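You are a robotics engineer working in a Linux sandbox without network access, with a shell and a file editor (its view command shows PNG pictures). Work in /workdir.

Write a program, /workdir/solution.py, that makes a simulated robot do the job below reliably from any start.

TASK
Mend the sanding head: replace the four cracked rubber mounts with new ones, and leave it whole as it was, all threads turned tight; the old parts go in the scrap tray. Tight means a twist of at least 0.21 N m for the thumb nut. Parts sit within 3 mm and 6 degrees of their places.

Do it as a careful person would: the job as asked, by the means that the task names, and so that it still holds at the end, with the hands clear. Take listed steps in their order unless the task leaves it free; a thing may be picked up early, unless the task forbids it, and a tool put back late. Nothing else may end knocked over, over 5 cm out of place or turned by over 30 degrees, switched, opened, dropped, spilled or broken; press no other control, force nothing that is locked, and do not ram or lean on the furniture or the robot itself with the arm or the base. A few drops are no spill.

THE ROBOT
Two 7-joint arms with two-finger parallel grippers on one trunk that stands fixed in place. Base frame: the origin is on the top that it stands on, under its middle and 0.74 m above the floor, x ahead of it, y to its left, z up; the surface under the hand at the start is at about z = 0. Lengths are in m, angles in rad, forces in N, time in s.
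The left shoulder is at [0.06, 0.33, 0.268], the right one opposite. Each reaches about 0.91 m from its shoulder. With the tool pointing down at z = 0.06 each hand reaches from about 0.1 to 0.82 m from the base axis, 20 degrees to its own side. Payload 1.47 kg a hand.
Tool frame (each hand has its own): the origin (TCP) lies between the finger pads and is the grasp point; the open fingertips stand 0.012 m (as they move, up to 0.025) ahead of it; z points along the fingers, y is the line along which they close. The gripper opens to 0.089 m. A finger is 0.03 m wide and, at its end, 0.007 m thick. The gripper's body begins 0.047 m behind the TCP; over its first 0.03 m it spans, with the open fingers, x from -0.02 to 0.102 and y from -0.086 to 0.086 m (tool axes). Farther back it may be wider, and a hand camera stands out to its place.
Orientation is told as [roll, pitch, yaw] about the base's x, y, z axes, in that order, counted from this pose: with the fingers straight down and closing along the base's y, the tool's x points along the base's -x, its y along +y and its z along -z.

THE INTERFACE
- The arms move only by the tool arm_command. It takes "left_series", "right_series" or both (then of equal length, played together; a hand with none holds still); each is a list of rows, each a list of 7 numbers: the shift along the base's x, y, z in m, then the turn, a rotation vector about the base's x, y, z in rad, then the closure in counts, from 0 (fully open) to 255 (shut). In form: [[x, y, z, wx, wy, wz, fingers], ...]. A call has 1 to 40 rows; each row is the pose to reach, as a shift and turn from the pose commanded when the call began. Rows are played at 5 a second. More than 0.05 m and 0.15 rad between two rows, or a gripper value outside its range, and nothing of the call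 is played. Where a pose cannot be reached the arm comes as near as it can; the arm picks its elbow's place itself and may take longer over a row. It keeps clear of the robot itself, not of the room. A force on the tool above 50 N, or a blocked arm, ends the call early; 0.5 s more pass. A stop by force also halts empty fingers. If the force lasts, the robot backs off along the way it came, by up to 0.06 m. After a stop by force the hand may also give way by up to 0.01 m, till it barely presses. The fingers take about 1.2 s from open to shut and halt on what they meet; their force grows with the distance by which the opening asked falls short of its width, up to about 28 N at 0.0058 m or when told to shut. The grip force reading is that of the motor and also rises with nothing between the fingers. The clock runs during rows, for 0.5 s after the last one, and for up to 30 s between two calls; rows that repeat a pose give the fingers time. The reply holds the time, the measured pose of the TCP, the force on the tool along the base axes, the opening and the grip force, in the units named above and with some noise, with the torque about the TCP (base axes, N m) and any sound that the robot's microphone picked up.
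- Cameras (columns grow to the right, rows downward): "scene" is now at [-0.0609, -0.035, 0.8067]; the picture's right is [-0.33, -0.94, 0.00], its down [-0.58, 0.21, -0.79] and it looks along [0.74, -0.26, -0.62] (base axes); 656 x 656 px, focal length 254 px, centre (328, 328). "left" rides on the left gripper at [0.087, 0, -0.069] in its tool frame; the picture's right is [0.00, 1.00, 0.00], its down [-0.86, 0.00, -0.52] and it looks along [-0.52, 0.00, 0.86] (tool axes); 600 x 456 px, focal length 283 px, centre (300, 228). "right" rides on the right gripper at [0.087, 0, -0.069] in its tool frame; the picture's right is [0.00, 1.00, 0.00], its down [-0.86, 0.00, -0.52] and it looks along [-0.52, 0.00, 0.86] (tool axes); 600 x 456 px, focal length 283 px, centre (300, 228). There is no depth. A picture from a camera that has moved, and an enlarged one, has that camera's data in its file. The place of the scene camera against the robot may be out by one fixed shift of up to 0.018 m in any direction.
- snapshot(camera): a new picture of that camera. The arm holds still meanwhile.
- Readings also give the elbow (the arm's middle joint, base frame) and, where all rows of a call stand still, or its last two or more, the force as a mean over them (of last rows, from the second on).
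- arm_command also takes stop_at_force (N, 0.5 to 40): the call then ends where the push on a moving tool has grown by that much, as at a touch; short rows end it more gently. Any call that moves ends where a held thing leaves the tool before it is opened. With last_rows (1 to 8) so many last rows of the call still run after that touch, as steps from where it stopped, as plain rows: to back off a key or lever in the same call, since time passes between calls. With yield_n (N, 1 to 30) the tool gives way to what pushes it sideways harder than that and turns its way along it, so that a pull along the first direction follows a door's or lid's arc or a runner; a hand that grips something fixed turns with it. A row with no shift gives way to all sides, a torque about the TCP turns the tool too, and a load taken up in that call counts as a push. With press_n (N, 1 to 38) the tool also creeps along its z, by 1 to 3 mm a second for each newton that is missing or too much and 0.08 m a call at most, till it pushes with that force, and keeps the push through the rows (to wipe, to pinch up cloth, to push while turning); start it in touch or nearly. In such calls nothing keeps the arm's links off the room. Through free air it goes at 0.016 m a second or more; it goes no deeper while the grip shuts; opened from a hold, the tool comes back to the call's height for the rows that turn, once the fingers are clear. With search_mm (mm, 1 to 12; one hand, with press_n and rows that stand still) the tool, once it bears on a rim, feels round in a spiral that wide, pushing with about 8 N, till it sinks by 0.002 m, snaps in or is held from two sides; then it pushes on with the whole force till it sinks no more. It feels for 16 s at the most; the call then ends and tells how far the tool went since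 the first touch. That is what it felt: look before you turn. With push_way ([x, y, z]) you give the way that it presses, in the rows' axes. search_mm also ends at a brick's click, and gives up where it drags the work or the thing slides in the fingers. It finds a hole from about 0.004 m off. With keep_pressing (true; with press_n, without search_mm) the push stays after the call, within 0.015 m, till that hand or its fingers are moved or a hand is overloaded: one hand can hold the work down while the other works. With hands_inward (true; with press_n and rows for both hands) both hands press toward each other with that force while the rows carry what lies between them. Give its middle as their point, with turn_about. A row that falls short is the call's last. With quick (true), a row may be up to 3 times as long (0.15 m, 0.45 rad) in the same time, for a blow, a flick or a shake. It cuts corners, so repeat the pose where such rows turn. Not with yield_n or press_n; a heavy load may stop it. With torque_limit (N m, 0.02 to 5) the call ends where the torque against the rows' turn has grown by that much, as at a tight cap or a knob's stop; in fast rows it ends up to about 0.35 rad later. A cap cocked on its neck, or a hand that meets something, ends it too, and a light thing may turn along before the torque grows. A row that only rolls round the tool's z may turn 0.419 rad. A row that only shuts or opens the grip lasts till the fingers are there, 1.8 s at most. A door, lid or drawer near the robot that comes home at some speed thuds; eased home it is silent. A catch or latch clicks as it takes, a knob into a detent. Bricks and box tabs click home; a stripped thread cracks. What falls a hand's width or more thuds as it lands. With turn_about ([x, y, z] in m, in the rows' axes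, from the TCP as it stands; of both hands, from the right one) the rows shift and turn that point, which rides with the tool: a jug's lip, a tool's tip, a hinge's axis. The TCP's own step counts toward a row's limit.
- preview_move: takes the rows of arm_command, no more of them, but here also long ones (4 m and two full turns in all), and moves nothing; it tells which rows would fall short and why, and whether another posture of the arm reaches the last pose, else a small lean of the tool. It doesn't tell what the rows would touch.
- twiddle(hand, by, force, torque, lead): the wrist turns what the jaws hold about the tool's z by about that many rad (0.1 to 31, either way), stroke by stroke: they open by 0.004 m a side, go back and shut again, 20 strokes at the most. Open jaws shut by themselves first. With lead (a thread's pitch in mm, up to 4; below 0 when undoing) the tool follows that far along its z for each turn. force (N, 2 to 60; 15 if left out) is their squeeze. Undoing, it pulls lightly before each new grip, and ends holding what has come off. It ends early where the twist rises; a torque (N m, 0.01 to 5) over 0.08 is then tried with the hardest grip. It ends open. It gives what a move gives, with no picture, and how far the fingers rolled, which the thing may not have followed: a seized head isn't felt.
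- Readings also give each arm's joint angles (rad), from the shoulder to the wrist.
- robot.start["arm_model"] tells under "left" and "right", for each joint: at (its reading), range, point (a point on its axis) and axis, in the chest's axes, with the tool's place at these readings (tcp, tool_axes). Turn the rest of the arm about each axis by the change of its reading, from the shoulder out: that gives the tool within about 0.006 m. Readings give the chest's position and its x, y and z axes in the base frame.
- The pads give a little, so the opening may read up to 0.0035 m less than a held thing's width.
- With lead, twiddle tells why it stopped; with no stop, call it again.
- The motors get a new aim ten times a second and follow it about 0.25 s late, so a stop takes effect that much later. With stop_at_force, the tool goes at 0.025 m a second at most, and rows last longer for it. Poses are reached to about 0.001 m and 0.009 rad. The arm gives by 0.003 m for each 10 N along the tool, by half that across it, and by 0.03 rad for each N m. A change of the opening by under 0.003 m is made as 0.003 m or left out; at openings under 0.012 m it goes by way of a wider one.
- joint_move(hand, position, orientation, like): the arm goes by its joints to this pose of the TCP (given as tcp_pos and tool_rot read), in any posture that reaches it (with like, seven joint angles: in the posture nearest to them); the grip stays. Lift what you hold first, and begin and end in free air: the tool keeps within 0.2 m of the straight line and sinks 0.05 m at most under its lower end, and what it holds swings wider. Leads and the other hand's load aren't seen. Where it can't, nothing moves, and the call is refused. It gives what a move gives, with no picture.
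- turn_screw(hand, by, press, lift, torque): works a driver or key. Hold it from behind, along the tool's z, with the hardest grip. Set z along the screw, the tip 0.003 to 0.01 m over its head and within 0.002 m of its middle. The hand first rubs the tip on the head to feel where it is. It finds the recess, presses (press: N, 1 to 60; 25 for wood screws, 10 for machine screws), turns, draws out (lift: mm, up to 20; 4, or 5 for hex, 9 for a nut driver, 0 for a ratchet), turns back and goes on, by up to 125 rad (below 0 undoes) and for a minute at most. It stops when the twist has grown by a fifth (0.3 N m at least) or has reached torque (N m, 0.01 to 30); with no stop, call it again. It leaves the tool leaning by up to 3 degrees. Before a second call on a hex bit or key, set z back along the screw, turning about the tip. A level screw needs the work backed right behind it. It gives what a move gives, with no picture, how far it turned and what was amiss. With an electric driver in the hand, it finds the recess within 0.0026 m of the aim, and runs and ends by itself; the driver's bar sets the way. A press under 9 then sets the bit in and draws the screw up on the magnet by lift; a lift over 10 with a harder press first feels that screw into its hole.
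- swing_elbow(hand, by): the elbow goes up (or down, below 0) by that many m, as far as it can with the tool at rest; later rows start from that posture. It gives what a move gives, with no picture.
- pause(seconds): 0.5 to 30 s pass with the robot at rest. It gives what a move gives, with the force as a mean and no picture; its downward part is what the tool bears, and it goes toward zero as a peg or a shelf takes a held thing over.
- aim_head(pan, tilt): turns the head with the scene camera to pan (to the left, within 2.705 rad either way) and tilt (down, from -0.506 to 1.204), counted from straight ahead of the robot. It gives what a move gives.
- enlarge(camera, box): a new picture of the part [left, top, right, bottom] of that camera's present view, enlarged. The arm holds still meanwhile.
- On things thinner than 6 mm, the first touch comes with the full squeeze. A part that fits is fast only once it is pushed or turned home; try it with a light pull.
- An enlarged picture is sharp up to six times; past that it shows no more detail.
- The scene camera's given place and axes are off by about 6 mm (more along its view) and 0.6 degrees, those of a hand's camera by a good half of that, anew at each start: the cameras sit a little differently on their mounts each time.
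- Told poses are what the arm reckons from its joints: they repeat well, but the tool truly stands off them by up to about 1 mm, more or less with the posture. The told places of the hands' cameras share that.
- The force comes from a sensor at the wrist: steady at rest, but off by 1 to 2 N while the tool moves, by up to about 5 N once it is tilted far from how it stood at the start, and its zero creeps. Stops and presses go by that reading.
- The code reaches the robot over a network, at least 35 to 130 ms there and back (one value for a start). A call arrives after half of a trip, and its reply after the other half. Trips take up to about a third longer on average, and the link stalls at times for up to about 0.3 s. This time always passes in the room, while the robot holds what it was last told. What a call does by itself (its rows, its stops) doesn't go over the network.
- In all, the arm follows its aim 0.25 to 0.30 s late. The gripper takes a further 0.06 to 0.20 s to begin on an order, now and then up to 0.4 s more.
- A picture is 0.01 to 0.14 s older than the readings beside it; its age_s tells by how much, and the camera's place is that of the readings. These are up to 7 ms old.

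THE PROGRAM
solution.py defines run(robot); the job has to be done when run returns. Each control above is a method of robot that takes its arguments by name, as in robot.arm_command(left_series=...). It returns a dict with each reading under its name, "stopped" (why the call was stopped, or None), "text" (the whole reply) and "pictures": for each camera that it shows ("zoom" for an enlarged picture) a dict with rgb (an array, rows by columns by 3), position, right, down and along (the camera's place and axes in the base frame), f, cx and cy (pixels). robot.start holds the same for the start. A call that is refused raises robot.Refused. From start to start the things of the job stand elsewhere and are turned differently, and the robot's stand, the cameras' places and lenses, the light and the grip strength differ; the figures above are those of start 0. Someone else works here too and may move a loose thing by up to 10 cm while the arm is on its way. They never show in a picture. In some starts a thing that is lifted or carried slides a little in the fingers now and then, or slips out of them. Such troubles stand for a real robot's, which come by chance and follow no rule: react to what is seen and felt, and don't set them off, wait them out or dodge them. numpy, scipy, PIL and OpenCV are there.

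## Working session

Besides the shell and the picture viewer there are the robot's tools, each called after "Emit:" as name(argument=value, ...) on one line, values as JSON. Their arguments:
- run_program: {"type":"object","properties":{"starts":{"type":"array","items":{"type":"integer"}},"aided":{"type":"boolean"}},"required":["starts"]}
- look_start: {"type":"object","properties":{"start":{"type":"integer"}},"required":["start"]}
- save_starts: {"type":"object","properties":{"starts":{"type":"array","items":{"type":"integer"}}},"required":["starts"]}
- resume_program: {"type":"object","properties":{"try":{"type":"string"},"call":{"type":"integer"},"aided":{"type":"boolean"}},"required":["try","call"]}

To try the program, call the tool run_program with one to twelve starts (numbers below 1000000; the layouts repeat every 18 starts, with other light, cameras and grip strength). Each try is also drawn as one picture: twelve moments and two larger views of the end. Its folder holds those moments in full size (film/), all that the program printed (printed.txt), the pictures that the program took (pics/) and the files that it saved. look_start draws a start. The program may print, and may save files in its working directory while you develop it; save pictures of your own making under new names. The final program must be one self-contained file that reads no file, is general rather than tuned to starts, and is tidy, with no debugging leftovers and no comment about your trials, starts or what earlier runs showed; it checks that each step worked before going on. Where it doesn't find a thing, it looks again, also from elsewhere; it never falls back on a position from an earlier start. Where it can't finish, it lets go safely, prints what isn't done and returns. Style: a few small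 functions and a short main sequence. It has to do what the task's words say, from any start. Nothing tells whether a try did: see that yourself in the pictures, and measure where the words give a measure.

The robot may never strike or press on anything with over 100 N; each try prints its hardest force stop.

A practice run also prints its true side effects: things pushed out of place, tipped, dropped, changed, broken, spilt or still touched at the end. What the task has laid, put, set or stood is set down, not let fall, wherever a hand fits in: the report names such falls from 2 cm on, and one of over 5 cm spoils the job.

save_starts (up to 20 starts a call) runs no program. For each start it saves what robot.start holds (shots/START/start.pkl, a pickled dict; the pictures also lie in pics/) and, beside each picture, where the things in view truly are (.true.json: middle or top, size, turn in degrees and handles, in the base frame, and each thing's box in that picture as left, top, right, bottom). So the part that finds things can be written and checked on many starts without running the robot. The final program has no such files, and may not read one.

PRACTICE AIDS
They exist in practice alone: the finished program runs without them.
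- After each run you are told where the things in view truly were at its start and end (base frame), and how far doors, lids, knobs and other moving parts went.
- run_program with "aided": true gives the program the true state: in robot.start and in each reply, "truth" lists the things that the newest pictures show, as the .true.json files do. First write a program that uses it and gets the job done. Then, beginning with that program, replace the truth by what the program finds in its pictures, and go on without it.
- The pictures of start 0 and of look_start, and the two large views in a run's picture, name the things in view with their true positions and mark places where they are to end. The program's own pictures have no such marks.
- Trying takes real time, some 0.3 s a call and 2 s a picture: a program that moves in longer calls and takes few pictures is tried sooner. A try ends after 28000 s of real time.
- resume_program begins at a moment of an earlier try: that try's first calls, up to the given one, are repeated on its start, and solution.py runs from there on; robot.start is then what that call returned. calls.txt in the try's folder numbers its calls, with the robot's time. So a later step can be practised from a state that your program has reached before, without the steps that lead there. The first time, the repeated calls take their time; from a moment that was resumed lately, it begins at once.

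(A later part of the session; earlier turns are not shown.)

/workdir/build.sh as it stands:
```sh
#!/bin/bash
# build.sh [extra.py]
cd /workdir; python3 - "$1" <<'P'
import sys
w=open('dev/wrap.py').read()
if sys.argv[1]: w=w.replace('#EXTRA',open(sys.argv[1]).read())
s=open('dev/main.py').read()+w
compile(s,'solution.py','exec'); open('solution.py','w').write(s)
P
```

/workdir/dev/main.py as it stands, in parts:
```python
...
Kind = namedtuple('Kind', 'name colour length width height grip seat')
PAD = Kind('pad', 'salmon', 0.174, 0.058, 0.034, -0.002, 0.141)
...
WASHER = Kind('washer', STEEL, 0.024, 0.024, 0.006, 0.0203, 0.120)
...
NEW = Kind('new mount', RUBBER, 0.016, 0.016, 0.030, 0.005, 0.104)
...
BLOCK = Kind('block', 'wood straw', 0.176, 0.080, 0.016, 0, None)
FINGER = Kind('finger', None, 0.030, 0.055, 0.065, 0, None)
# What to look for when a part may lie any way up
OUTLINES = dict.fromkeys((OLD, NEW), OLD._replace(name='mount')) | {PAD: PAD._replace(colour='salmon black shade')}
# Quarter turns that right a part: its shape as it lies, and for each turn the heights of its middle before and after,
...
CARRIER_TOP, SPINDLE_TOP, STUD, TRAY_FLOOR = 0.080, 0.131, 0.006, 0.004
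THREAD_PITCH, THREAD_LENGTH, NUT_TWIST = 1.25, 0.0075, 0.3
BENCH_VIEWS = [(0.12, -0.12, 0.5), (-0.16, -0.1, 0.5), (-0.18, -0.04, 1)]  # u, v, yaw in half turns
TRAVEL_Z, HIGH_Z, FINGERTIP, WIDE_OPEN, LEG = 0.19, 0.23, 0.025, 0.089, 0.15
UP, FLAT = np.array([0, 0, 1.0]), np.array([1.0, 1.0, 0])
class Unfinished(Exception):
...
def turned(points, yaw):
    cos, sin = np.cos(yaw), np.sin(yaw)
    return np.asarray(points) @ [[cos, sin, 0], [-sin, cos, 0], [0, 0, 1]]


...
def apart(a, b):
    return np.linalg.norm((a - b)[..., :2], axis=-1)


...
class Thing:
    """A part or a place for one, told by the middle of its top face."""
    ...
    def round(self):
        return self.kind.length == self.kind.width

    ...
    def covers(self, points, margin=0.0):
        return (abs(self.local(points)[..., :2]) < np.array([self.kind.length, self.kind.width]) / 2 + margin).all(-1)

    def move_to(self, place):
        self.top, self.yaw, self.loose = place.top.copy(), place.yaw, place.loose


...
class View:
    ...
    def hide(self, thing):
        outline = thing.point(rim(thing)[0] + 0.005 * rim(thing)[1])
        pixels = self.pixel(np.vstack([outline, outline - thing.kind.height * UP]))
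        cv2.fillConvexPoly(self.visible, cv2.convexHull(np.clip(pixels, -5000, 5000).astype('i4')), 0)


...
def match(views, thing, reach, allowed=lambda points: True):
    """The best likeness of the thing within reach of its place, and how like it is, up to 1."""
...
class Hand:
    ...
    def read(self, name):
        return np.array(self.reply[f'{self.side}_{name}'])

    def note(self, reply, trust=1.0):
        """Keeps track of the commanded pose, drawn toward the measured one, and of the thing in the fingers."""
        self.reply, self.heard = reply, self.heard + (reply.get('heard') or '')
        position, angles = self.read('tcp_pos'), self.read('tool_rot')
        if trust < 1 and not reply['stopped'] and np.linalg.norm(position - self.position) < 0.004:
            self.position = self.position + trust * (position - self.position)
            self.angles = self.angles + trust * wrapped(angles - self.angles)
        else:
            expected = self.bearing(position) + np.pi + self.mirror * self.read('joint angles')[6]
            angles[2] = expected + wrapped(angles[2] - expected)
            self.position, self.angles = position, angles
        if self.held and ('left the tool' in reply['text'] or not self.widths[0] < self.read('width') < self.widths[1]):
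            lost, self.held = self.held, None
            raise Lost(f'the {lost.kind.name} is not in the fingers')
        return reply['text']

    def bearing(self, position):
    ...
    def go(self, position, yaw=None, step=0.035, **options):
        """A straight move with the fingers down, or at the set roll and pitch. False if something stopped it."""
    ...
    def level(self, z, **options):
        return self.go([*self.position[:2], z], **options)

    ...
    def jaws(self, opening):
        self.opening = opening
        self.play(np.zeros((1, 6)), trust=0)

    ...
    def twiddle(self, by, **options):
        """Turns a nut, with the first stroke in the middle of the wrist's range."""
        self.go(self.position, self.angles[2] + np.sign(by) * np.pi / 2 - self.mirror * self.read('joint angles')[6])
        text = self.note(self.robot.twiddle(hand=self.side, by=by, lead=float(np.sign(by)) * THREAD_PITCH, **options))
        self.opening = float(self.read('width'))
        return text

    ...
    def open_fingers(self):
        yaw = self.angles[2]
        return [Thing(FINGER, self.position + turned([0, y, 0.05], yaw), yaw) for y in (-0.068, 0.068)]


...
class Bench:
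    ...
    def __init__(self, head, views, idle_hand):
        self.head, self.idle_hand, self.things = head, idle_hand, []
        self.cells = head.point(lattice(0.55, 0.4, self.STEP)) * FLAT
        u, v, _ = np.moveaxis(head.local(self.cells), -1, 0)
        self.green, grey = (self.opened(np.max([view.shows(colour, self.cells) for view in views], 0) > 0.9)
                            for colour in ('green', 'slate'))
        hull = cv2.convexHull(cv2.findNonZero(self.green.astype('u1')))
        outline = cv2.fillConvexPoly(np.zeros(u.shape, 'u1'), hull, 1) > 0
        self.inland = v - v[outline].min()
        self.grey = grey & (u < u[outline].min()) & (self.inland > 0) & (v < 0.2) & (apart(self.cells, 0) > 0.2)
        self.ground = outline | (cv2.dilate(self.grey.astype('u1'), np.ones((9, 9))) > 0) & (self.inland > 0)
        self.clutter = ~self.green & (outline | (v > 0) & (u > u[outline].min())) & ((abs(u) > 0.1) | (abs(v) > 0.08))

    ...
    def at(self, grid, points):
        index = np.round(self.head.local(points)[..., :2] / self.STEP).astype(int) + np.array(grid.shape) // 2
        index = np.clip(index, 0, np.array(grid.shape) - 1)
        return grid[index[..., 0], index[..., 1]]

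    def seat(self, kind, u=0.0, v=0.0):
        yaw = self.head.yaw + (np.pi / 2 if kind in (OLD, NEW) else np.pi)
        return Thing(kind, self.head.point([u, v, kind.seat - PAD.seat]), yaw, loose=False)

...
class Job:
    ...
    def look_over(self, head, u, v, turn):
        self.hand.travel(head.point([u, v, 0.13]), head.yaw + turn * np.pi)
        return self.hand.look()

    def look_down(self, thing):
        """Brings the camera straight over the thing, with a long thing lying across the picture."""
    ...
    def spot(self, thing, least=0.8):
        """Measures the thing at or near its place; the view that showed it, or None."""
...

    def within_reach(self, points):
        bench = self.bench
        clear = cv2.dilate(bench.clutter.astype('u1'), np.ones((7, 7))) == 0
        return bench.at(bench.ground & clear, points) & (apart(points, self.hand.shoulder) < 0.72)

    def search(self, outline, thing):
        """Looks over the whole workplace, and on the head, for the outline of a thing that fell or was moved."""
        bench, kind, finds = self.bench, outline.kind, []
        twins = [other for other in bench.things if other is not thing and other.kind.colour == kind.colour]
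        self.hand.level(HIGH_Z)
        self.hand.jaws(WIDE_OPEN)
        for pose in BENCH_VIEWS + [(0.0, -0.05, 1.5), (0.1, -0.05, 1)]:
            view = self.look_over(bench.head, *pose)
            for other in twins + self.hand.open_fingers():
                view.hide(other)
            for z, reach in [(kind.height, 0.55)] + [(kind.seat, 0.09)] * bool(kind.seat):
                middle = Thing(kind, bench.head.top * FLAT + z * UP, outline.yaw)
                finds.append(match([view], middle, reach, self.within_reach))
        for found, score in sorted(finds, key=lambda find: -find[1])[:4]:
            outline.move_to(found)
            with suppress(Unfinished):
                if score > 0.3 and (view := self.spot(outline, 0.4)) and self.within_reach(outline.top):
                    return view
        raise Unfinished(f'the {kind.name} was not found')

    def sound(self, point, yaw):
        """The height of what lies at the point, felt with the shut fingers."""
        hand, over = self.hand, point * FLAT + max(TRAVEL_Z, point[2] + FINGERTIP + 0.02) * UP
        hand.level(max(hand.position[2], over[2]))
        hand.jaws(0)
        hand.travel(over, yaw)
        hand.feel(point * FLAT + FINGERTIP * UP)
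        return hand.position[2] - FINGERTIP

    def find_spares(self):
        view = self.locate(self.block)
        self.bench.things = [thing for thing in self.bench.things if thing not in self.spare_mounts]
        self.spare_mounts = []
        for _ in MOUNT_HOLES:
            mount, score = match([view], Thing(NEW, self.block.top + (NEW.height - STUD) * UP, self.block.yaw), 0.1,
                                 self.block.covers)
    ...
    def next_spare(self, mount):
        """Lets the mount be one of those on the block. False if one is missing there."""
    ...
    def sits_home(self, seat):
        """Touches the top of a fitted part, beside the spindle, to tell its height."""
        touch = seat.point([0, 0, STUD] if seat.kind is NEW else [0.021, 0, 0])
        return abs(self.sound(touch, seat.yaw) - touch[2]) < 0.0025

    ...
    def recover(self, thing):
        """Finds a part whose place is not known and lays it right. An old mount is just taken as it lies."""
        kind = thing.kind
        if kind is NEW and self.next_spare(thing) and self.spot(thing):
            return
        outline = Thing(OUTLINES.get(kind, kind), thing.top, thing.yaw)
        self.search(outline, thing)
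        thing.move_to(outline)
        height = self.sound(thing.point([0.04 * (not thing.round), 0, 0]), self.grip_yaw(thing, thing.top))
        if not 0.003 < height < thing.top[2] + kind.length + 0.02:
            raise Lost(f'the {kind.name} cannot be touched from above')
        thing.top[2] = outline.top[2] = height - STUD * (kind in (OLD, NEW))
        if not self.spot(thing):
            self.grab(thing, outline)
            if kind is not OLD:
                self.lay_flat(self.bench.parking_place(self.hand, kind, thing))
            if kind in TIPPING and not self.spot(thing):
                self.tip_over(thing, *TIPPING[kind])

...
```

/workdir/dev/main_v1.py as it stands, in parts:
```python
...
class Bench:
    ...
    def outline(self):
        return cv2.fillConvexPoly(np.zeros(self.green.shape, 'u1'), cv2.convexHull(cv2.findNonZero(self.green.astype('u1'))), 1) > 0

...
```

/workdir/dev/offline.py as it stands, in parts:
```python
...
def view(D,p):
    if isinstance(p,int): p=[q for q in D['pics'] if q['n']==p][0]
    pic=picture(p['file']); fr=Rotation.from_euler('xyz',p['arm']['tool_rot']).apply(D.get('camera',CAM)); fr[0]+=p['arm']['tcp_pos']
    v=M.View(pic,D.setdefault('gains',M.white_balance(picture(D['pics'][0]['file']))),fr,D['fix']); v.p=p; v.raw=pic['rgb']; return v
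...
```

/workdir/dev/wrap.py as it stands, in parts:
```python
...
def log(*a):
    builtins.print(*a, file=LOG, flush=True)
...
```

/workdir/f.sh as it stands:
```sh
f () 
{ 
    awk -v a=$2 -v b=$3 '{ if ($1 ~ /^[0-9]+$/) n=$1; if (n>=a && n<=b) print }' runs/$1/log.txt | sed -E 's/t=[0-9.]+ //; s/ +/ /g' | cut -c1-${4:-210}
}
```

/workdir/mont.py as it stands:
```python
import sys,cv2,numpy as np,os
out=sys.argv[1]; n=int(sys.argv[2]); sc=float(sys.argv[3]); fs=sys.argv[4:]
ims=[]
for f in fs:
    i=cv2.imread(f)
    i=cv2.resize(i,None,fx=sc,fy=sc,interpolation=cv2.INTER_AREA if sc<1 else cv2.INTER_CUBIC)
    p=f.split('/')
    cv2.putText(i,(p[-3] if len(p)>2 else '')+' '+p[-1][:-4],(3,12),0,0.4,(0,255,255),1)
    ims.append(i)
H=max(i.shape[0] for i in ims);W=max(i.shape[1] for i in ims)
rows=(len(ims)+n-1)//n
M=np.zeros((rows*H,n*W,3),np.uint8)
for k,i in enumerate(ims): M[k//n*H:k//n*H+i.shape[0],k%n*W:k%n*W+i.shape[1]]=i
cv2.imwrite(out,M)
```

```bash
cd /workdir; source f.sh; grep "^park" runs/046_start0/log.txt; f 046_start0 100 122 230 | cut -c1-250; echo ...; f 046_start0 247 290 170 | grep -v "pause\|snapshot\|enlarge"; ls runs/046_start0/pics/*.png | xargs -n1 basename | tr '\n' ' '
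```

```text
park plate [ 0.155 -0.13 ] 180 r 0.54
park pad [-0.055 -0.145] 180 r 0.34
park washer [-0.415  0.08 ] 270 r 0.34
park nut [-0.295  0.05 ] 207 r 0.32
 100 arm_com p=[ 0.2691 -0.0651 0.0261] r=[-0.004 0.002 -2.36 ] F=[-0.6 -0.2 -0.4] w=0.024 q=[-0.11 0.04 0.99 2.73 -0.08 0.39 0.18] {'stop_at_force': 4} ["stopped in row 15 (right hand): the force on the tool changed by as much as
 101 arm_com p=[ 0.2691 -0.0652 0.0258] r=[-0.004 0.002 -2.36 ] F=[-0.5 -0.3 -0.5] w=0.024 q=[-0.11 0.04 0.99 2.73 -0.09 0.39 0.18] {'stop_at_force': 4} ["stopped in row 2 (right hand): the force on the tool changed by as much as 
release washer dz -0.5
 102 arm_com p=[ 0.2691 -0.0652 0.0258] r=[-0.004 0.002 -2.36 ] F=[-0.6 -0.4 -0.2] w=0.0381 q=[-0.11 0.04 0.99 2.73 -0.09 0.39 0.18] 
 103 arm_com p=[ 0.2693 -0.0647 0.0563] r=[ 0.007 -0.002 -2.362] F=[-0.8 -0.5 -0.3] w=0.0381 q=[-0.04 -0.14 0.99 2.71 0.23 0.52 -0.04] 
pick plate
 104 arm_com p=[ 0.2687 -0.0647 0.1899] r=[ 0.007 -0.002 -2.362] F=[-0.6 -0.6 -0.5] w=0.0381 q=[ 0.1 -0.56 0.74 2.53 0.41 1.07 -0.22] 
 105 arm_com p=[ 0.5048 -0.4134 0.1909] r=[-0.005 0. 2.353] F=[-0.8 -0.3 -0.5] w=0.0381 q=[-0.64 -0.02 0.45 2.17 0.01 0.98 0.59] 
 106 arm_com p=[ 0.5055 -0.415 0.1895] r=[-0.005 0. 2.353] F=[-0.7 -0.5 -0.4] w=0.0721 q=[-0.64 -0.01 0.45 2.17 0.01 0.98 0.59] 
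 107 arm_com p=[ 0.5057 -0.4151 0.1487] r=[0.003 0.002 2.353] F=[-0.7 -0.4 -0.4] w=0.0721 q=[-0.63 0.05 0.45 2.23 -0.04 0.87 0.63] {'stop_at_force': 10} 
 108 arm_com p=[ 0.5053 -0.4153 0.1264] r=[0.003 0.002 2.353] F=[-0.7 -0.2 0. ] w=0.0721 q=[-0.62 0.09 0.44 2.25 -0.06 0.8 0.65] {'stop_at_force': 6} 
 109 arm_com p=[ 0.5051 -0.4148 0.1262] r=[-0.002 -0.002 2.353] F=[-0.3 -0.5 0. ] w=0.0581 q=[-0.63 0.09 0.44 2.26 -0.05 0.8 0.64] 
 T pad plate [0.505, -0.414, 0.109] y-45.0 t0
 110 arm_com p=[ 0.506 -0.415 0.1388] r=[-0.004 0. 2.353] F=[-0.7 -0.5 -0.5] w=0.0424 q=[-0.63 0.07 0.44 2.24 -0.04 0.84 0.63] ['stopped in row 4 (right hand): the held thing left the tool; the commanded pose is now the measured o
RAISE Lost the plate is not in the fingers in pick
 111 arm_com p=[ 0.5059 -0.4151 0.1388] r=[-0.004 0. 2.353] F=[-0.5 -0.5 -0.5] w=0.0724 q=[-0.63 0.07 0.44 2.24 -0.04 0.84 0.63] 
pick plate
 112 arm_com p=[ 0.5056 -0.4151 0.1903] r=[-0.003 0.002 2.353] F=[-0.9 -0.5 -0.4] w=0.0724 q=[-0.62 -0.01 0.43 2.17 0.01 0.98 0.59] 
 113 arm_com p=[ 0.5049 -0.4149 0.1904] r=[-0.003 0. 2.353] F=[-0.9 -0.8 -0.5] w=0.0724 q=[-0.62 -0.02 0.43 2.17 0.01 0.98 0.59] 
 114 arm_com p=[ 0.5048 -0.4149 0.1903] r=[-0.003 0. 2.353] F=[-0.9 -0.8 -0.5] w=0.0724 q=[-0.62 -0.02 0.43 2.17 0.01 0.98 0.59] 
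 115 arm_com p=[ 0.5052 -0.4153 0.1488] r=[-0.003 0. 2.354] F=[-0.8 -0.3 -0.4] w=0.0724 q=[-0.61 0.05 0.43 2.23 -0.02 0.87 0.62] {'stop_at_force': 10} 
 116 arm_com p=[ 0.505 -0.4143 0.126 ] r=[0.005 0.002 2.353] F=[-0.7 -0.4 -0.5] w=0.0724 q=[-0.6 0.09 0.42 2.25 -0.06 0.81 0.65] {'stop_at_force': 6} 
 117 arm_com p=[ 0.5051 -0.4144 0.1262] r=[0.003 0.002 2.353] F=[-0.9 -0.5 -0.4] w=0.0581 q=[-0.6 0.09 0.42 2.26 -0.06 0.8 0.65] 
 T pad plate [0.505, -0.413, 0.109] y-45.0 t0
 118 arm_com p=[ 0.5059 -0.4146 0.1387] r=[0.003 0.003 2.353] F=[-0.9 -0.6 -2.6] w=0.0581 q=[-0.6 0.07 0.42 2.24 -0.04 0.84 0.64] 
 T pad plate [0.506, -0.414, 0.121] y-45.0 t0
 119 arm_com p=[ 0.5047 -0.4148 0.1573] r=[0.005 0.002 2.353] F=[-0.6 -0.5 -2.5] w=0.0581 q=[-0.6 0.04 0.42 2.22 -0.02 0.89 0.62] 
 T pad plate [0.505, -0.414, 0.14] y-45.0 t0
 120 arm_com p=[ 0.5044 -0.4145 0.1891] r=[-0.003 -0.004 2.352] F=[-0.7 -0.5 -2.6] w=0.0581 q=[-0.6 -0.01 0.41 2.17 0.01 0.98 0.59] 
 T pad plate [0.505, -0.413, 0.172] y-45.0 t0
set_down plate
 121 arm_com p=[ 0.523 -0.617 0.1904] r=[ 0.002 -0.002 2.355] F=[-0.8 -0.4 -0.3] w=0.0181 q=[-0.8 0.29 0.28 1.79 -0.09 1.07 0.3 ] ['heard: thud', 'stopped in row 6 (right hand): the held thing left the tool; the commanded pose is 
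 T pad plate [0.51, -0.599, 0.005] y-51.0 t0
RAISE Lost the plate is not in the fingers in set_down
 122 arm_com p=[ 0.5229 -0.6172 0.1905] r=[ 0.002 -0.002 2.355] F=[-0.8 -0.3 -0.5] w=0.0716 q=[-0.8 0.29 0.28 1.79 -0.09 1.07 0.3 ] 
SEARCH plate
...
 247 arm_com p=[ 0.4905 -0.4 0.1899] r=[0.004 0. 2.356] F=[-0.4 -0.9 -0.9] w=0.0 q=[-0.1 -0.06 -0.06 2.23 -0.01 0.98 0.63] 
 248 arm_com p=[ 0.4908 -0.4001 0.1384] r=[0.004 0. 2.354] F=[-0.8 -0.9 -0.2] w=0.0 q=[-0.1 0.01 -0.06 2.3 -0. 0.83 0.63] {'stop_at_force': 4} ["stopped in row 20 (right 
 249 arm_com p=[ 0.4908 -0.4 0.1384] r=[0.004 0. 2.354] F=[-0.7 -0.7 -0.4] w=0.0 q=[-0.1 0.01 -0.06 2.3 -0. 0.83 0.63] {'stop_at_force': 4} ["stopped in row 2 (right hand
home plate dz -0.6
pick washer
 250 arm_com p=[ 0.4901 -0.4002 0.1903] r=[-0.009 0. 2.354] F=[-0.2 -0.7 -0.7] w=0.0 q=[-0.1 -0.07 -0.06 2.24 0. 0.97 0.62] 
 251 arm_com p=[ 0.2197 -0.0142 0.1896] r=[-0.007 0.002 2.354] F=[-0.2 -0.6 -1. ] w=0.0 q=[ 0.36 -0.46 0.7 2.5 0.34 1.03 1.61] 
spot washer score 0.71 share 1.00 err [ 0.2 -1.4] yaw -0.0 tilt 0 moved 1.1
 254 arm_com p=[ 0.2694 -0.065 0.1901] r=[ 0.004 0. -2.358] F=[-0.4 -0.5 -0.9] w=0.0 q=[ 0.58 -0.43 0.3 2.55 0.14 1. -0. ] 
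 255 arm_com p=[ 0.2693 -0.065 0.19 ] r=[ 0.004 0. -2.358] F=[-0.4 -0.5 -0.8] w=0.0381 q=[ 0.58 -0.43 0.3 2.55 0.14 1. -0. ] 
 256 arm_com p=[ 0.2687 -0.0652 0.0409] r=[ 0.004 0. -2.358] F=[-0.2 -0.6 -0.9] w=0.0381 q=[ 0.54 -0.04 0.37 2.72 0.02 0.45 0.1 ] {'stop_at_force': 10} 
 T thick was [0.225, -0.108, 0.003] y41.0 t0
 257 arm_com p=[ 0.2696 -0.0652 0.0263] r=[ 0.004 0. -2.358] F=[-0.5 -0.6 -0.7] w=0.0381 q=[ 0.53 0.02 0.37 2.73 -0.03 0.39 0.14] {'stop_at_force': 6} 
STAGED grip washer 0
 258 arm_com p=[ 0.2694 -0.0653 0.0261] r=[ 0.004 0. -2.358] F=[-0.4 -0.6 -0.7] w=0.0381 q=[ 0.53 0.02 0.37 2.73 -0.03 0.39 0.14] 
 259 arm_com p=[ 0.2694 -0.0653 0.0261] r=[-0.006 -0.004 -2.358] F=[-0.3 -0.5 -1. ] w=0.0 q=[ 0.53 0.02 0.37 2.72 -0.01 0.4 0.12] 
RAISE Lost the washer is not in the fingers in pick
 260 arm_com p=[ 0.2694 -0.0653 0.026 ] r=[-0.006 -0.004 -2.358] F=[-0.3 -0.5 -1. ] w=0.0381 q=[ 0.53 0.02 0.37 2.72 -0.01 0.4 0.12] 
SEARCH washer
 261 arm_com p=[ 0.2695 -0.0664 0.2296] r=[-0.005 0.003 -2.358] F=[ 0. -0.8 -1. ] w=0.0381 q=[ 0.56 -0.48 0.3 2.47 0.16 1.13 -0.02] 
 262 arm_com p=[ 0.2694 -0.0659 0.2306] r=[-0.005 0.002 -2.358] F=[-0.3 -0.7 -1. ] w=0.0888 q=[ 0.56 -0.48 0.3 2.47 0.16 1.14 -0.02] 
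 263 arm_com p=[ 0.4941 -0.5621 0.2689] r=[-0.002 -0.002 0.918] F=[-0.1 -0.4 -0.7] w=0.0888 q=[-0.39 0.05 -0.1 1.86 0.01 1.23 1.73] 
 264 arm_com p=[ 0.5051 -0.5842 0.2711] r=[-0.002 -0.001 0.785] F=[-0.3 -0.6 -1. ] w=0.0888 q=[-0.4 0.12 -0.12 1.78 0.02 1.25 1.83] 
 T cracked r [0.449, -0.382, 0.092] y-45.0 t0; cracked r [0.536, -0.47, 0.092] y-45.0 t0
 267 arm_com p=[ 0.321 -0.3722 0.2706] r=[-0.007 0. 0.787] F=[-0.2 -0.8 -0.8] w=0.0888 q=[-0.27 -0.76 0.09 2.55 0.06 1.35 2.13] 
 270 arm_com p=[ 0.3499 -0.3158 0.2711] r=[0.003 0.002 2.358] F=[-0.4 -0.8 -0.7] w=0.0888 q=[ 0.18 -0.66 -0.1 2.49 -0.07 1.31 0.9 ] 
 273 arm_com p=[ 0.4701 -0.4509 0.2716] r=[-0.004 -0.002 -2.356] F=[-0.4 -0.7 -1.1] w=0.0888 q=[ 0.44 -0.21 -0.67 2.09 -0.14 1.23 -0.96] 
 276 arm_com p=[ 0.5402 -0.5206 0.2711] r=[ 0. -0.004 2.348] F=[-0.4 -0.5 -0.9] w=0.0888 q=[ 0.29 0.18 -0.73 1.75 0.13 1.26 0.32] 
 279 arm_com p=[ 0.3811 -0.3544 0.1901] r=[0. 0.004 2.351] F=[-0.5 -0.7 -1. ] w=0.0888 q=[ 0.42 -0.52 -0.46 2.59 -0.26 1.04 0.94] 
 282 arm_com p=[ 0.3938 -0.3647 0.1903] r=[0.002 0. 2.351] F=[-0.4 -0.8 -1.1] w=0.0888 q=[ 0.42 -0.47 -0.49 2.55 -0.25 1.03 0.9 ] 
 285 arm_com p=[ 0.3832 -0.3549 0.1904] r=[0. 0.004 2.351] F=[ 0. -1. -1.2] w=0.0888 q=[ 0.41 -0.52 -0.46 2.59 -0.26 1.04 0.93] 
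NOSPOT washer score 0.58 share 0.21 err [ 218. -307.] yaw 0.0 tilt 0 moved 15.4
 288 arm_com p=[ 0.3822 -0.358 0.1902] r=[0. 0.002 2.351] F=[-0.2 -0.7 -1.2] w=0.0888 q=[ 0.41 -0.52 -0.46 2.59 -0.26 1.04 0.92] 
000_left.png 000_right.png 000_scene.png 006_right.png 009_right.png 013_right.png 017_right.png 020_right.png 024_right.png 027_right.png 031_right.png 035_zoom.png 039_zoom.png 042_zoom.png 046_zoom.png 049_zoom.png 150_right.png 154_right.png 157_right.png 160_right.png 163_right.png 166_zoom.png 179_zoom.png 182_zoom.png 190_right.png 210_zoom.png 220_zoom.png 224_zoom.png 227_zoom.png 257_zoom.png 265_right.png 287_zoom.png 301_right.png 304_right.png 307_right.png 310_right.png 313_right.png 316_zoom.png 319_zoom.png 322_zoom.png 326_zoom.png 329_zoom.png 332_zoom.png 335_zoom.png 348_right.png 352_right.png 355_right.png 358_right.png 361_right.png 364_zoom.png 367_zoom.png 370_zoom.png 382_right.png 385_right.png 388_right.png 391_right.png 394_right.png 397_zoom.png 400_zoom.png 403_zoom.png 406_zoom.png 409_zoom.png 421_zoom.png 425_zoom.png 439_right.png 442_right.png 446_right.png 449_right.png 452_right.png 455_zoom.png 458_zoom.png 461_zoom.png 464_zoom.png 475_right.png 478_right.png 481_right.png 485_right.png 488_right.png 491_zoom.png 494_zoom.png 497_zoom.png 500_zoom.png 503_zoom.png 513_zoom.png 516_zoom.png 529_right.png 
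```

```bash
cd /workdir; q=runs/046_start0/pics; python3 mont.py /tmp/m2.png 3 0.8 $q/287_zoom.png $q/301_right.png $q/304_right.png $q/307_right.png $q/310_right.png $q/313_right.png; grep -h "^park" runs/0[23]*/log.txt | awk '{print $2}' | sort | uniq -c; grep -h "^park \(washer\|nut\)" runs/03[0-6]*/log.txt runs/025*/log.txt | sort | uniq -c | sort -k3 | head -70
```

```text
      3 lying
      2 new
     65 nut
    125 pad
     63 plate
     60 washer
      1 park nut [ 0.05  -0.145] 180 r 0.56
      1 park nut [ 0.14  -0.175] 180 r 0.52
      2 park nut [-0.025 -0.175] 90 r 0.53
      1 park nut [-0.055 -0.175] 90 r 0.51
      1 park nut [-0.07  -0.145] 180 r 0.48
      1 park nut [-0.085 -0.16 ] 153 r 0.48
      1 park nut [-0.085 -0.175] 90 r 0.49
      1 park nut [-0.175  0.08 ] 207 r 0.39
      1 park nut [-0.28   0.035] 207 r 0.31
      1 park nut [-0.37  0.08] 270 r 0.33
      1 park nut [-0.37 -0.13] 90 r 0.36
      1 park nut [-0.415  0.125] 270 r 0.38
      1 park nut [-0.415  0.14 ] 270 r 0.40
      1 park nut [-0.415  0.14 ] 270 r 0.41
      3 park nut [-0.415 -0.13 ] 90 r 0.36
      1 park nut [0.17 0.08] 90 r 0.64
      2 park nut [0.17 0.14] 90 r 0.55
      1 park washer [ 0.095 -0.19 ] 180 r 0.47
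      1 park washer [ 0.185 -0.175] 90 r 0.52
      4 park washer [-0.01  -0.115] 90 r 0.50
      2 park washer [-0.01  -0.145] 180 r 0.52
      1 park washer [-0.04 -0.16] 153 r 0.51
      2 park washer [-0.055 -0.115] 90 r 0.47
      1 park washer [-0.055 -0.145] 180 r 0.34
      1 park washer [-0.1  -0.19] 180 r 0.33
      1 park washer [-0.13  0.11] 270 r 0.44
      1 park washer [-0.145 -0.16 ] 90 r 0.45
      1 park washer [-0.295  0.08 ] 270 r 0.34
      1 park washer [-0.295 -0.13 ] 90 r 0.36
      1 park washer [0.14 0.11] 180 r 0.63
      1 park washer [0.17 0.08] 90 r 0.56
      1 park washer [0.17 0.08] 90 r 0.64
```

View /tmp/m2.png

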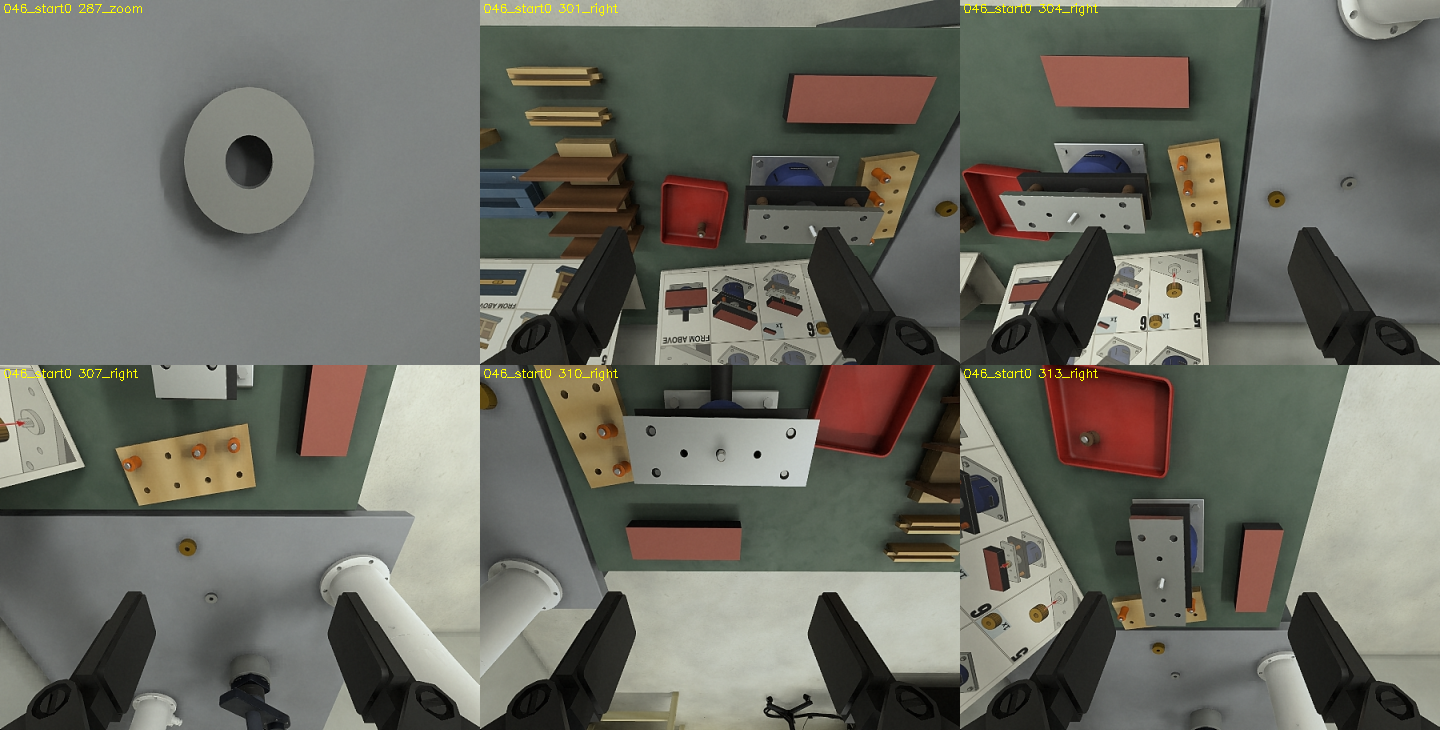

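```bash
cd /workdir; cp dev/main.py dev/main_v8.py; python3 - <<'E'
s=open('dev/main.py').read()
def rep(old,new):
    global s
    assert s.count(old)==1,old
    s=s.replace(old,new)
rep("FINGER = Kind('finger', None, 0.030, 0.055, 0.065, 0, None)\n",
"FINGER = Kind('finger', None, 0.030, 0.055, 0.065, 0, None)\nSURROUNDINGS = Kind('surroundings', None, 0.2, 0.2, 0, 0, None)\n")
rep("""            lost, self.held = self.held, None
""","""            lost, self.held = self.held, None
            if lost.loose:
                lost.top[:2] = position[:2]
""")
rep("""        self.grey = grey & (u < u[outline].min()) & (self.inland > 0) & (v < 0.2) & (apart(self.cells, 0) > 0.2)
        self.ground = outline | (cv2.dilate(self.grey.astype('u1'), np.ones((9, 9))) > 0) & (self.inland > 0)
""","""        before_bench = (u < u[outline].min()) & (self.inland > 0) & (v < 0.2)
        self.grey = grey & before_bench & (apart(self.cells, 0) > 0.2)
        self.ground = outline | before_bench & (apart(self.cells, 0) > 0.12)
""")
a=s.index("    def within_reach(self, points):"); b=s.index("    def sound(self, point, yaw):")
s=s[:a]+'''    def within_reach(self, points):
        bench, reach = self.bench, apart(points, self.hand.shoulder)
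        clear = cv2.dilate(bench.clutter.astype('u1'), np.ones((7, 7))) == 0
        under_head = bench.head.covers(points, 0.015) & (points[..., 2] < CARRIER_TOP / 2)
        return bench.at(bench.ground & clear, points) & ~under_head & (reach > 0.18) & (reach < 0.72)

    def likenesses(self, view, outline, thing, middle, reach):
        """What is most like the outline in a view: on the bench within reach of the middle, and on the head."""
        bench, kind = self.bench, outline.kind
        twins = [other for other in bench.things if other is not thing and other.kind.colour == kind.colour]
        for other in twins + self.hand.open_fingers():
            view.hide(other)
        areas = [(middle, kind.height, reach)] + [(bench.head.top, kind.seat, 0.09)] * bool(kind.seat)
        return [match([view], Thing(kind, point * FLAT + z * UP, outline.yaw), radius, self.within_reach)
                for point, z, radius in areas]

    def confirm(self, outline, finds, least):
        """Moves the outline to the first of the best finds that a close look bears out; that view, or None."""
        for found, score in sorted(finds, key=lambda find: -find[1])[:4]:
            outline.move_to(found)
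            with suppress(Unfinished):
                if score > 0.3 and (view := self.spot(outline, least)) and self.within_reach(outline.top):
                    return view
        return None

    def search(self, outline, thing):
        """Looks for the outline of a thing that fell or was moved: round its last place, then all over."""
        head, last, finds = self.bench.head, thing.top * FLAT, []
        self.hand.level(HIGH_Z)
        self.hand.jaws(WIDE_OPEN)
        with suppress(Unfinished):
            finds += self.likenesses(self.look_down(Thing(SURROUNDINGS, last + 0.15 * UP)), outline, thing, last, 0.15)
        if view := self.confirm(outline, finds, 0.8):
            return view
        for pose in BENCH_VIEWS + [(0.0, -0.05, 1.5), (0.1, -0.05, 1)]:
            finds += self.likenesses(self.look_over(head, *pose), outline, thing, head.top, 0.55)
        if view := self.confirm(outline, finds, 0.4):
            return view
        raise Unfinished(f'the {outline.kind.name} was not found')

'''+s[b:]
rep("""        if kind is NEW and self.next_spare(thing) and self.spot(thing):
            return
""","""        if kind is NEW and self.next_spare(thing) and self.spot(thing):
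            return
        if kind is WASHER and self.bench.head.covers(thing.top) and self.sits_home(self.bench.seat(kind)):
            thing.move_to(self.bench.seat(kind))  # back on the spindle, where it cannot be told from the plate by eye
            return
""")
open('dev/main.py','w').write(s)
E
awk 'length>120' dev/main.py
cat > dev/x_moved.py <<'E'
# practice only: makes the program believe that a parked part lies 4 to 10 cm from where it is
import random
ST = dict(on=False, half=0, shift=None)
def _shift(s, thing):
    for _ in range(50):
        a, d = random.uniform(0, 2 * np.pi), random.uniform(0.045, 0.1)
        p = thing.top + turned([d, 0, 0], a)
        if s.within_reach(p) and apart(p, s.hand.shoulder) > 0.28 and not any(t.covers(p, 0.04) for t in s.bench.things if t is not thing) and not s.bench.head.covers(p, 0.08):
            log('STAGED moved', thing.kind.name, round(d, 3)); thing.top = p; return
_tr = Job.transfer
def _transfer(s, thing, deliver, *where):
    if ST['on'] and thing.loose and thing.kind is not NEW: _shift(s, thing)
    _tr(s, thing, deliver, *where)
Job.transfer = _transfer
_grasp = Hand.grasp
def _off_grasp(s, thing, askew=False):
    if ST['on'] and thing.kind is PAD and not askew:
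        log('STAGED grip', thing.kind.name); s.level(s.position[2] - 0.008, step=0.003)
    return _grasp(s, thing, askew)
Hand.grasp = _off_grasp
_tight = Job.tighten_nut
def _half(s, home):
    if ST['half']:
        s.hand.held = None
        for _ in range(ST['half']):
            s.hand.twiddle(3, torque=NUT_TWIST); s.hand.go(home + 0.002 * UP, step=0.003, stop_at_force=6)
        log('STAGED half-threaded'); ST['half'] = 0
    else: _tight(s, home)
Job.tighten_nut = _half
_level = Hand.level
def _drop_washer(s, z, **o):
    if s.held and s.held.kind is WASHER and z == TRAVEL_Z and not ST.get('dropped'):
        ST['dropped'] = 1; log('STAGED washer let go over the spindle'); s.jaws(0.04)
    return _level(s, z, **o)
Hand.level = _drop_washer
def scrap_old_mounts(s):
    random.seed(float(s.bench.head.top[0])); ST.update(on=True, half=random.choice([0, 2, 4, 6]))
def fit_new_mounts(s): pass
Job.scrap_old_mounts, Job.fit_new_mounts = scrap_old_mounts, fit_new_mounts
E
./build.sh dev/x_moved.py
```

```text
(no output)
```

Emit:
run_program(starts=[0,1,4,8,14,15], aided=true)

```text
start 0: the program ran to its end; ended at 1050 s after 346 calls; force stops 0; side effects: none; picture: runs/047_start0/film.png
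truly, at the start (base frame, m): new rubber mount middle [0.39, -0.343, 0.028], turned -35.0 degrees; new rubber mount middle [0.416, -0.307, 0.028], turned -35.0 degrees; new rubber mount middle [0.442, -0.27, 0.028], turned -35.0 degrees; new rubber mount middle [0.469, -0.233, 0.028], turned -35.0 degrees; pad plate middle [0.506, -0.414, 0.109], turned -45.0 degrees; sanding pad middle [0.506, -0.414, 0.124], turned -45.0 degrees; cracked rubber mount middle [0.449, -0.383, 0.092], turned -45.0 degrees; cracked rubber mount middle [0.474, -0.357, 0.092], turned -45.0 degrees; cracked rubber mount middle [0.537, -0.47, 0.092], turned -45.0 degrees; scrap tray top [0.667, -0.493, 0.004], turned 127.0 degrees; spares block middle [0.413, -0.277, 0.008], turned -35.0 degrees; leaflet middle [0.743, -0.223, 0.133], turned -38.0 degrees; scrap tray middle [0.667, -0.493, 0.015], turned 127.0 degrees
truly, at the end (base frame, m): new rubber mount middle [0.39, -0.343, 0.028], turned -35.0 degrees; new rubber mount middle [0.416, -0.307, 0.028], turned -35.0 degrees; new rubber mount middle [0.442, -0.27, 0.028], turned -35.0 degrees; new rubber mount middle [0.469, -0.233, 0.028], turned -35.0 degrees; pad plate middle [0.506, -0.414, 0.109], turned -45.0 degrees; thick washer middle [0.506, -0.414, 0.117], turned -45.0 degrees; thumb nut middle [0.506, -0.414, 0.133], turned 56.0 degrees; sanding pad middle [0.364, -0.477, 0.017], turned -45.0 degrees; cracked rubber mount middle [0.449, -0.383, 0.092], turned -45.0 degrees; cracked rubber mount middle [0.474, -0.357, 0.092], turned -45.0 degrees; cracked rubber mount middle [0.537, -0.47, 0.092], turned -45.0 degrees; cracked rubber mount middle [0.562, -0.445, 0.092], turned -45.0 degrees; scrap tray top [0.667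, -0.493, 0.004], turned 127.0 degrees; spares block middle [0.413, -0.277, 0.008], turned -35.0 degrees; scrap tray middle [0.667, -0.493, 0.015], turned 127.0 degrees; leaflet middle [0.743, -0.223, 0.133], turned -38.0 degrees
Stopped: the nut does not come off. Not done: put together, check and withdraw

start 1: the program ran to its end; ended at 1193 s after 499 calls; force stops 0; side effects: none; picture: runs/047_start1/film.png
truly, at the start (base frame, m): new rubber mount middle [0.467, 0.289, 0.028], turned 52.0 degrees; new rubber mount middle [0.432, 0.317, 0.028], turned 52.0 degrees; new rubber mount middle [0.396, 0.345, 0.028], turned 52.0 degrees; new rubber mount middle [0.361, 0.372, 0.028], turned 52.0 degrees; pad plate middle [0.484, 0.435, 0.109], turned 45.0 degrees; sanding pad middle [0.484, 0.435, 0.124], turned 45.0 degrees; cracked rubber mount middle [0.453, 0.378, 0.092], turned 45.0 degrees; cracked rubber mount middle [0.428, 0.404, 0.092], turned 45.0 degrees; cracked rubber mount middle [0.515, 0.492, 0.092], turned 45.0 degrees; scrap tray top [0.656, 0.525, 0.004], turned 38.0 degrees; leaflet middle [0.371, 0.578, 0.133], turned 46.0 degrees; leaflet middle [-0.006, 0.459, 0.811], turned 45.0 degrees
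truly, at the end (base frame, m): new rubber mount middle [0.467, 0.289, 0.028], turned 52.0 degrees; new rubber mount middle [0.432, 0.317, 0.028], turned 52.0 degrees; new rubber mount middle [0.396, 0.345, 0.028], turned 52.0 degrees; new rubber mount middle [0.361, 0.372, 0.028], turned 52.0 degrees; pad plate middle [0.485, 0.435, 0.109], turned 45.0 degrees; sanding pad middle [0.485, 0.435, 0.124], turned 45.0 degrees; cracked rubber mount middle [0.453, 0.378, 0.092], turned 45.0 degrees; cracked rubber mount middle [0.541, 0.466, 0.092], turned 45.0 degrees; scrap tray top [0.656, 0.525, 0.004], turned 38.0 degrees; scrap tray middle [0.656, 0.525, 0.015], turned 38.0 degrees; walnut panel middle [0.753, 0.626, 0.047], turned 45.0 degrees; walnut panel middle [0.718, 0.661, 0.047], turned 45.0 degrees; cross bar middle [0.805, 0.588, 0.015], turned 45.0 degrees; cross bar middle [0.841, 0.552, 0.015], turned 45.0 degrees; walnut panel middle [0.682, 0.697, 0.047], turned 45.0 degrees; panel rack middle [0.7, 0.679, 0.012], turned 45.0 degrees

start 4: the program ran to its end; ended at 1160 s after 436 calls; force stops 0; side effects: none; picture: runs/047_start4/film.png
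truly, at the start (base frame, m): new rubber mount middle [0.307, -0.389, 0.028], turned -47.0 degrees; new rubber mount middle [0.339, -0.359, 0.028], turned -47.0 degrees; new rubber mount middle [0.372, -0.328, 0.028], turned -47.0 degrees; pad plate middle [0.506, -0.414, 0.109], turned -45.0 degrees; sanding pad middle [0.506, -0.414, 0.124], turned -45.0 degrees; scrap tray top [0.61, -0.56, 0.004], turned -40.0 degrees; leaflet middle [0.757, -0.207, 0.133], turned -49.0 degrees; spares block middle [0.309, -0.359, 0.008], turned -47.0 degrees; scrap tray middle [0.61, -0.56, 0.015], turned -40.0 degrees
truly, at the end (base frame, m): new rubber mount middle [0.274, -0.42, 0.028], turned -47.0 degrees; new rubber mount middle [0.307, -0.389, 0.028], turned -47.0 degrees; new rubber mount middle [0.339, -0.359, 0.028], turned -47.0 degrees; new rubber mount middle [0.372, -0.328, 0.028], turned -47.0 degrees; pad plate middle [0.506, -0.414, 0.109], turned -45.0 degrees; sanding pad middle [0.506, -0.414, 0.124], turned -45.0 degrees; cracked rubber mount middle [0.449, -0.383, 0.092], turned -45.0 degrees; cracked rubber mount middle [0.537, -0.47, 0.092], turned -45.0 degrees; scrap tray top [0.61, -0.56, 0.004], turned -40.0 degrees; scrap tray middle [0.61, -0.56, 0.015], turned -40.0 degrees; walnut panel middle [0.696, -0.682, 0.047], turned -45.0 degrees; walnut panel middle [0.732, -0.647, 0.047], turned -45.0 degrees; cross bar middle [0.659, -0.734, 0.015], turned -45.0 degrees; cross bar middle [0.622, -0.771, 0.015], turned -45.0 degrees; walnut panel middle [0.767, -0.612, 0.047], turned -45.0 degrees; panel rack middle [0.75, -0.629, 0.012], turned -45.0 degrees
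truly, parts that move: light switch rocker turns from -7 (shut) to 7 (open) degrees: 7 at the start, 7 to 7 on the way, 7 at the end

start 8: the program ran to its end; ended at 1009 s after 358 calls; force stops 0; side effects: none; picture: runs/047_start8/film.png
truly, at the start (base frame, m): new rubber mount middle [0.378, -0.437, 0.028], turned -36.0 degrees; new rubber mount middle [0.404, -0.401, 0.028], turned -36.0 degrees; new rubber mount middle [0.431, -0.364, 0.028], turned -36.0 degrees; new rubber mount middle [0.457, -0.328, 0.028], turned -36.0 degrees; pad plate middle [0.541, -0.449, 0.109], turned -45.0 degrees; sanding pad middle [0.541, -0.449, 0.124], turned -45.0 degrees; cracked rubber mount middle [0.484, -0.418, 0.092], turned -45.0 degrees; cracked rubber mount middle [0.572, -0.506, 0.092], turned -45.0 degrees; scrap tray top [0.46, -0.563, 0.004], turned -124.0 degrees; spares block middle [0.401, -0.371, 0.008], turned -36.0 degrees; scrap tray middle [0.46, -0.563, 0.015], turned -124.0 degrees; leaflet middle [0.699, -0.292, 0.133], turned -48.0 degrees
truly, at the end (base frame, m): new rubber mount middle [0.431, -0.364, 0.028], turned -36.0 degrees; new rubber mount middle [0.457, -0.328, 0.028], turned -36.0 degrees; pad plate middle [0.541, -0.449, 0.109], turned -45.0 degrees; thumb nut middle [0.541, -0.449, 0.126], turned -49.0 degrees; sanding pad middle [0.347, -0.205, 0.017], turned 45.0 degrees; scrap tray top [0.46, -0.563, 0.004], turned -124.0 degrees; spares block middle [0.401, -0.371, 0.008], turned -36.0 degrees; leaflet middle [0.699, -0.292, 0.133], turned -48.0 degrees
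Stopped: the arm is blocked or out of reach. Not done: put together, check and withdraw

start 14: the program ran to its end; ended at 1088 s after 471 calls; force stops 0; side effects: none; picture: runs/047_start14/film.png
truly, at the start (base frame, m): new rubber mount middle [0.503, 0.212, 0.028], turned 36.0 degrees; new rubber mount middle [0.476, 0.248, 0.028], turned 36.0 degrees; new rubber mount middle [0.449, 0.284, 0.028], turned 36.0 degrees; new rubber mount middle [0.423, 0.32, 0.028], turned 36.0 degrees; pad plate middle [0.484, 0.435, 0.109], turned 45.0 degrees; sanding pad middle [0.484, 0.435, 0.124], turned 45.0 degrees; cracked rubber mount middle [0.453, 0.378, 0.092], turned 45.0 degrees; cracked rubber mount middle [0.428, 0.404, 0.092], turned 45.0 degrees; cracked rubber mount middle [0.515, 0.492, 0.092], turned 45.0 degrees; scrap tray top [0.627, 0.558, 0.004], turned 46.0 degrees; leaflet middle [0.336, 0.638, 0.133], turned 48.0 degrees; spares block middle [0.447, 0.254, 0.008], turned 36.0 degrees; leaflet middle [-0.006, 0.459, 0.811], turned 45.0 degrees
truly, at the end (base frame, m): new rubber mount middle [0.503, 0.212, 0.028], turned 36.0 degrees; new rubber mount middle [0.476, 0.248, 0.028], turned 36.0 degrees; new rubber mount middle [0.449, 0.284, 0.028], turned 36.0 degrees; new rubber mount middle [0.423, 0.32, 0.028], turned 36.0 degrees; pad plate middle [0.485, 0.435, 0.109], turned 45.0 degrees; sanding pad middle [0.485, 0.435, 0.124], turned 45.0 degrees; cracked rubber mount middle [0.453, 0.378, 0.092], turned 45.0 degrees; cracked rubber mount middle [0.541, 0.466, 0.092], turned 45.0 degrees; scrap tray top [0.627, 0.558, 0.004], turned 46.0 degrees; scrap tray middle [0.627, 0.558, 0.015], turned 46.0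 degrees; walnut panel middle [0.753, 0.626, 0.047], turned 45.0 degrees; walnut panel middle [0.718, 0.661, 0.047], turned 45.0 degrees; cross bar middle [0.805, 0.588, 0.015], turned 45.0 degrees; cross bar middle [0.841, 0.552, 0.015], turned 45.0 degrees; walnut panel middle [0.682, 0.697, 0.047], turned 45.0 degrees; panel rack middle [0.7, 0.679, 0.012], turned 45.0 degrees

start 15: the program ran to its end; ended at 932 s after 401 calls; force stops 0; side effects: none; picture: runs/047_start15/film.png
truly, at the start (base frame, m): new rubber mount middle [0.541, 0.259, 0.028], turned 67.0 degrees; new rubber mount middle [0.5, 0.276, 0.028], turned 67.0 degrees; new rubber mount middle [0.458, 0.294, 0.028], turned 67.0 degrees; new rubber mount middle [0.417, 0.311, 0.028], turned 67.0 degrees; pad plate middle [0.484, 0.435, 0.109], turned 45.0 degrees; sanding pad middle [0.484, 0.435, 0.124], turned 45.0 degrees; cracked rubber mount middle [0.453, 0.378, 0.092], turned 45.0 degrees; cracked rubber mount middle [0.428, 0.404, 0.092], turned 45.0 degrees; cracked rubber mount middle [0.515, 0.491, 0.092], turned 45.0 degrees; scrap tray top [0.667, 0.485, 0.004], turned -42.0 degrees; leaflet middle [0.369, 0.593, 0.133], turned 41.0 degrees; spares block middle [0.471, 0.266, 0.008], turned 67.0 degrees; scrap tray middle [0.667, 0.485, 0.015], turned -42.0 degrees
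truly, at the end (base frame, m): new rubber mount middle [0.541, 0.259, 0.028], turned 67.0 degrees; new rubber mount middle [0.5, 0.276, 0.028], turned 67.0 degrees; new rubber mount middle [0.458, 0.294, 0.028], turned 67.0 degrees; new rubber mount middle [0.417, 0.311, 0.028], turned 67.0 degrees; pad plate middle [0.485, 0.435, 0.109], turned 45.0 degrees; sanding pad middle [0.485, 0.435, 0.124], turned 46.0 degrees; cracked rubber mount middle [0.453, 0.378, 0.092], turned 45.0 degrees; cracked rubber mount middle [0.541, 0.466, 0.092], turned 45.0 degrees; scrap tray top [0.667, 0.485, 0.004], turned -42.0 degrees; scrap tray middle [0.667, 0.485, 0.015], turned -42.0 degrees; walnut panel middle [0.753, 0.626, 0.047], turned 45.0 degrees; walnut panel middle [0.718, 0.661, 0.047], turned 45.0 degrees; cross bar middle [0.805, 0.588, 0.015], turned 45.0 degrees; cross bar middle [0.841, 0.552, 0.015], turned 45.0 degrees; walnut panel middle [0.682, 0.697, 0.047], turned 45.0 degrees; panel rack middle [0.7, 0.679, 0.012], turned 45.0 degrees
```

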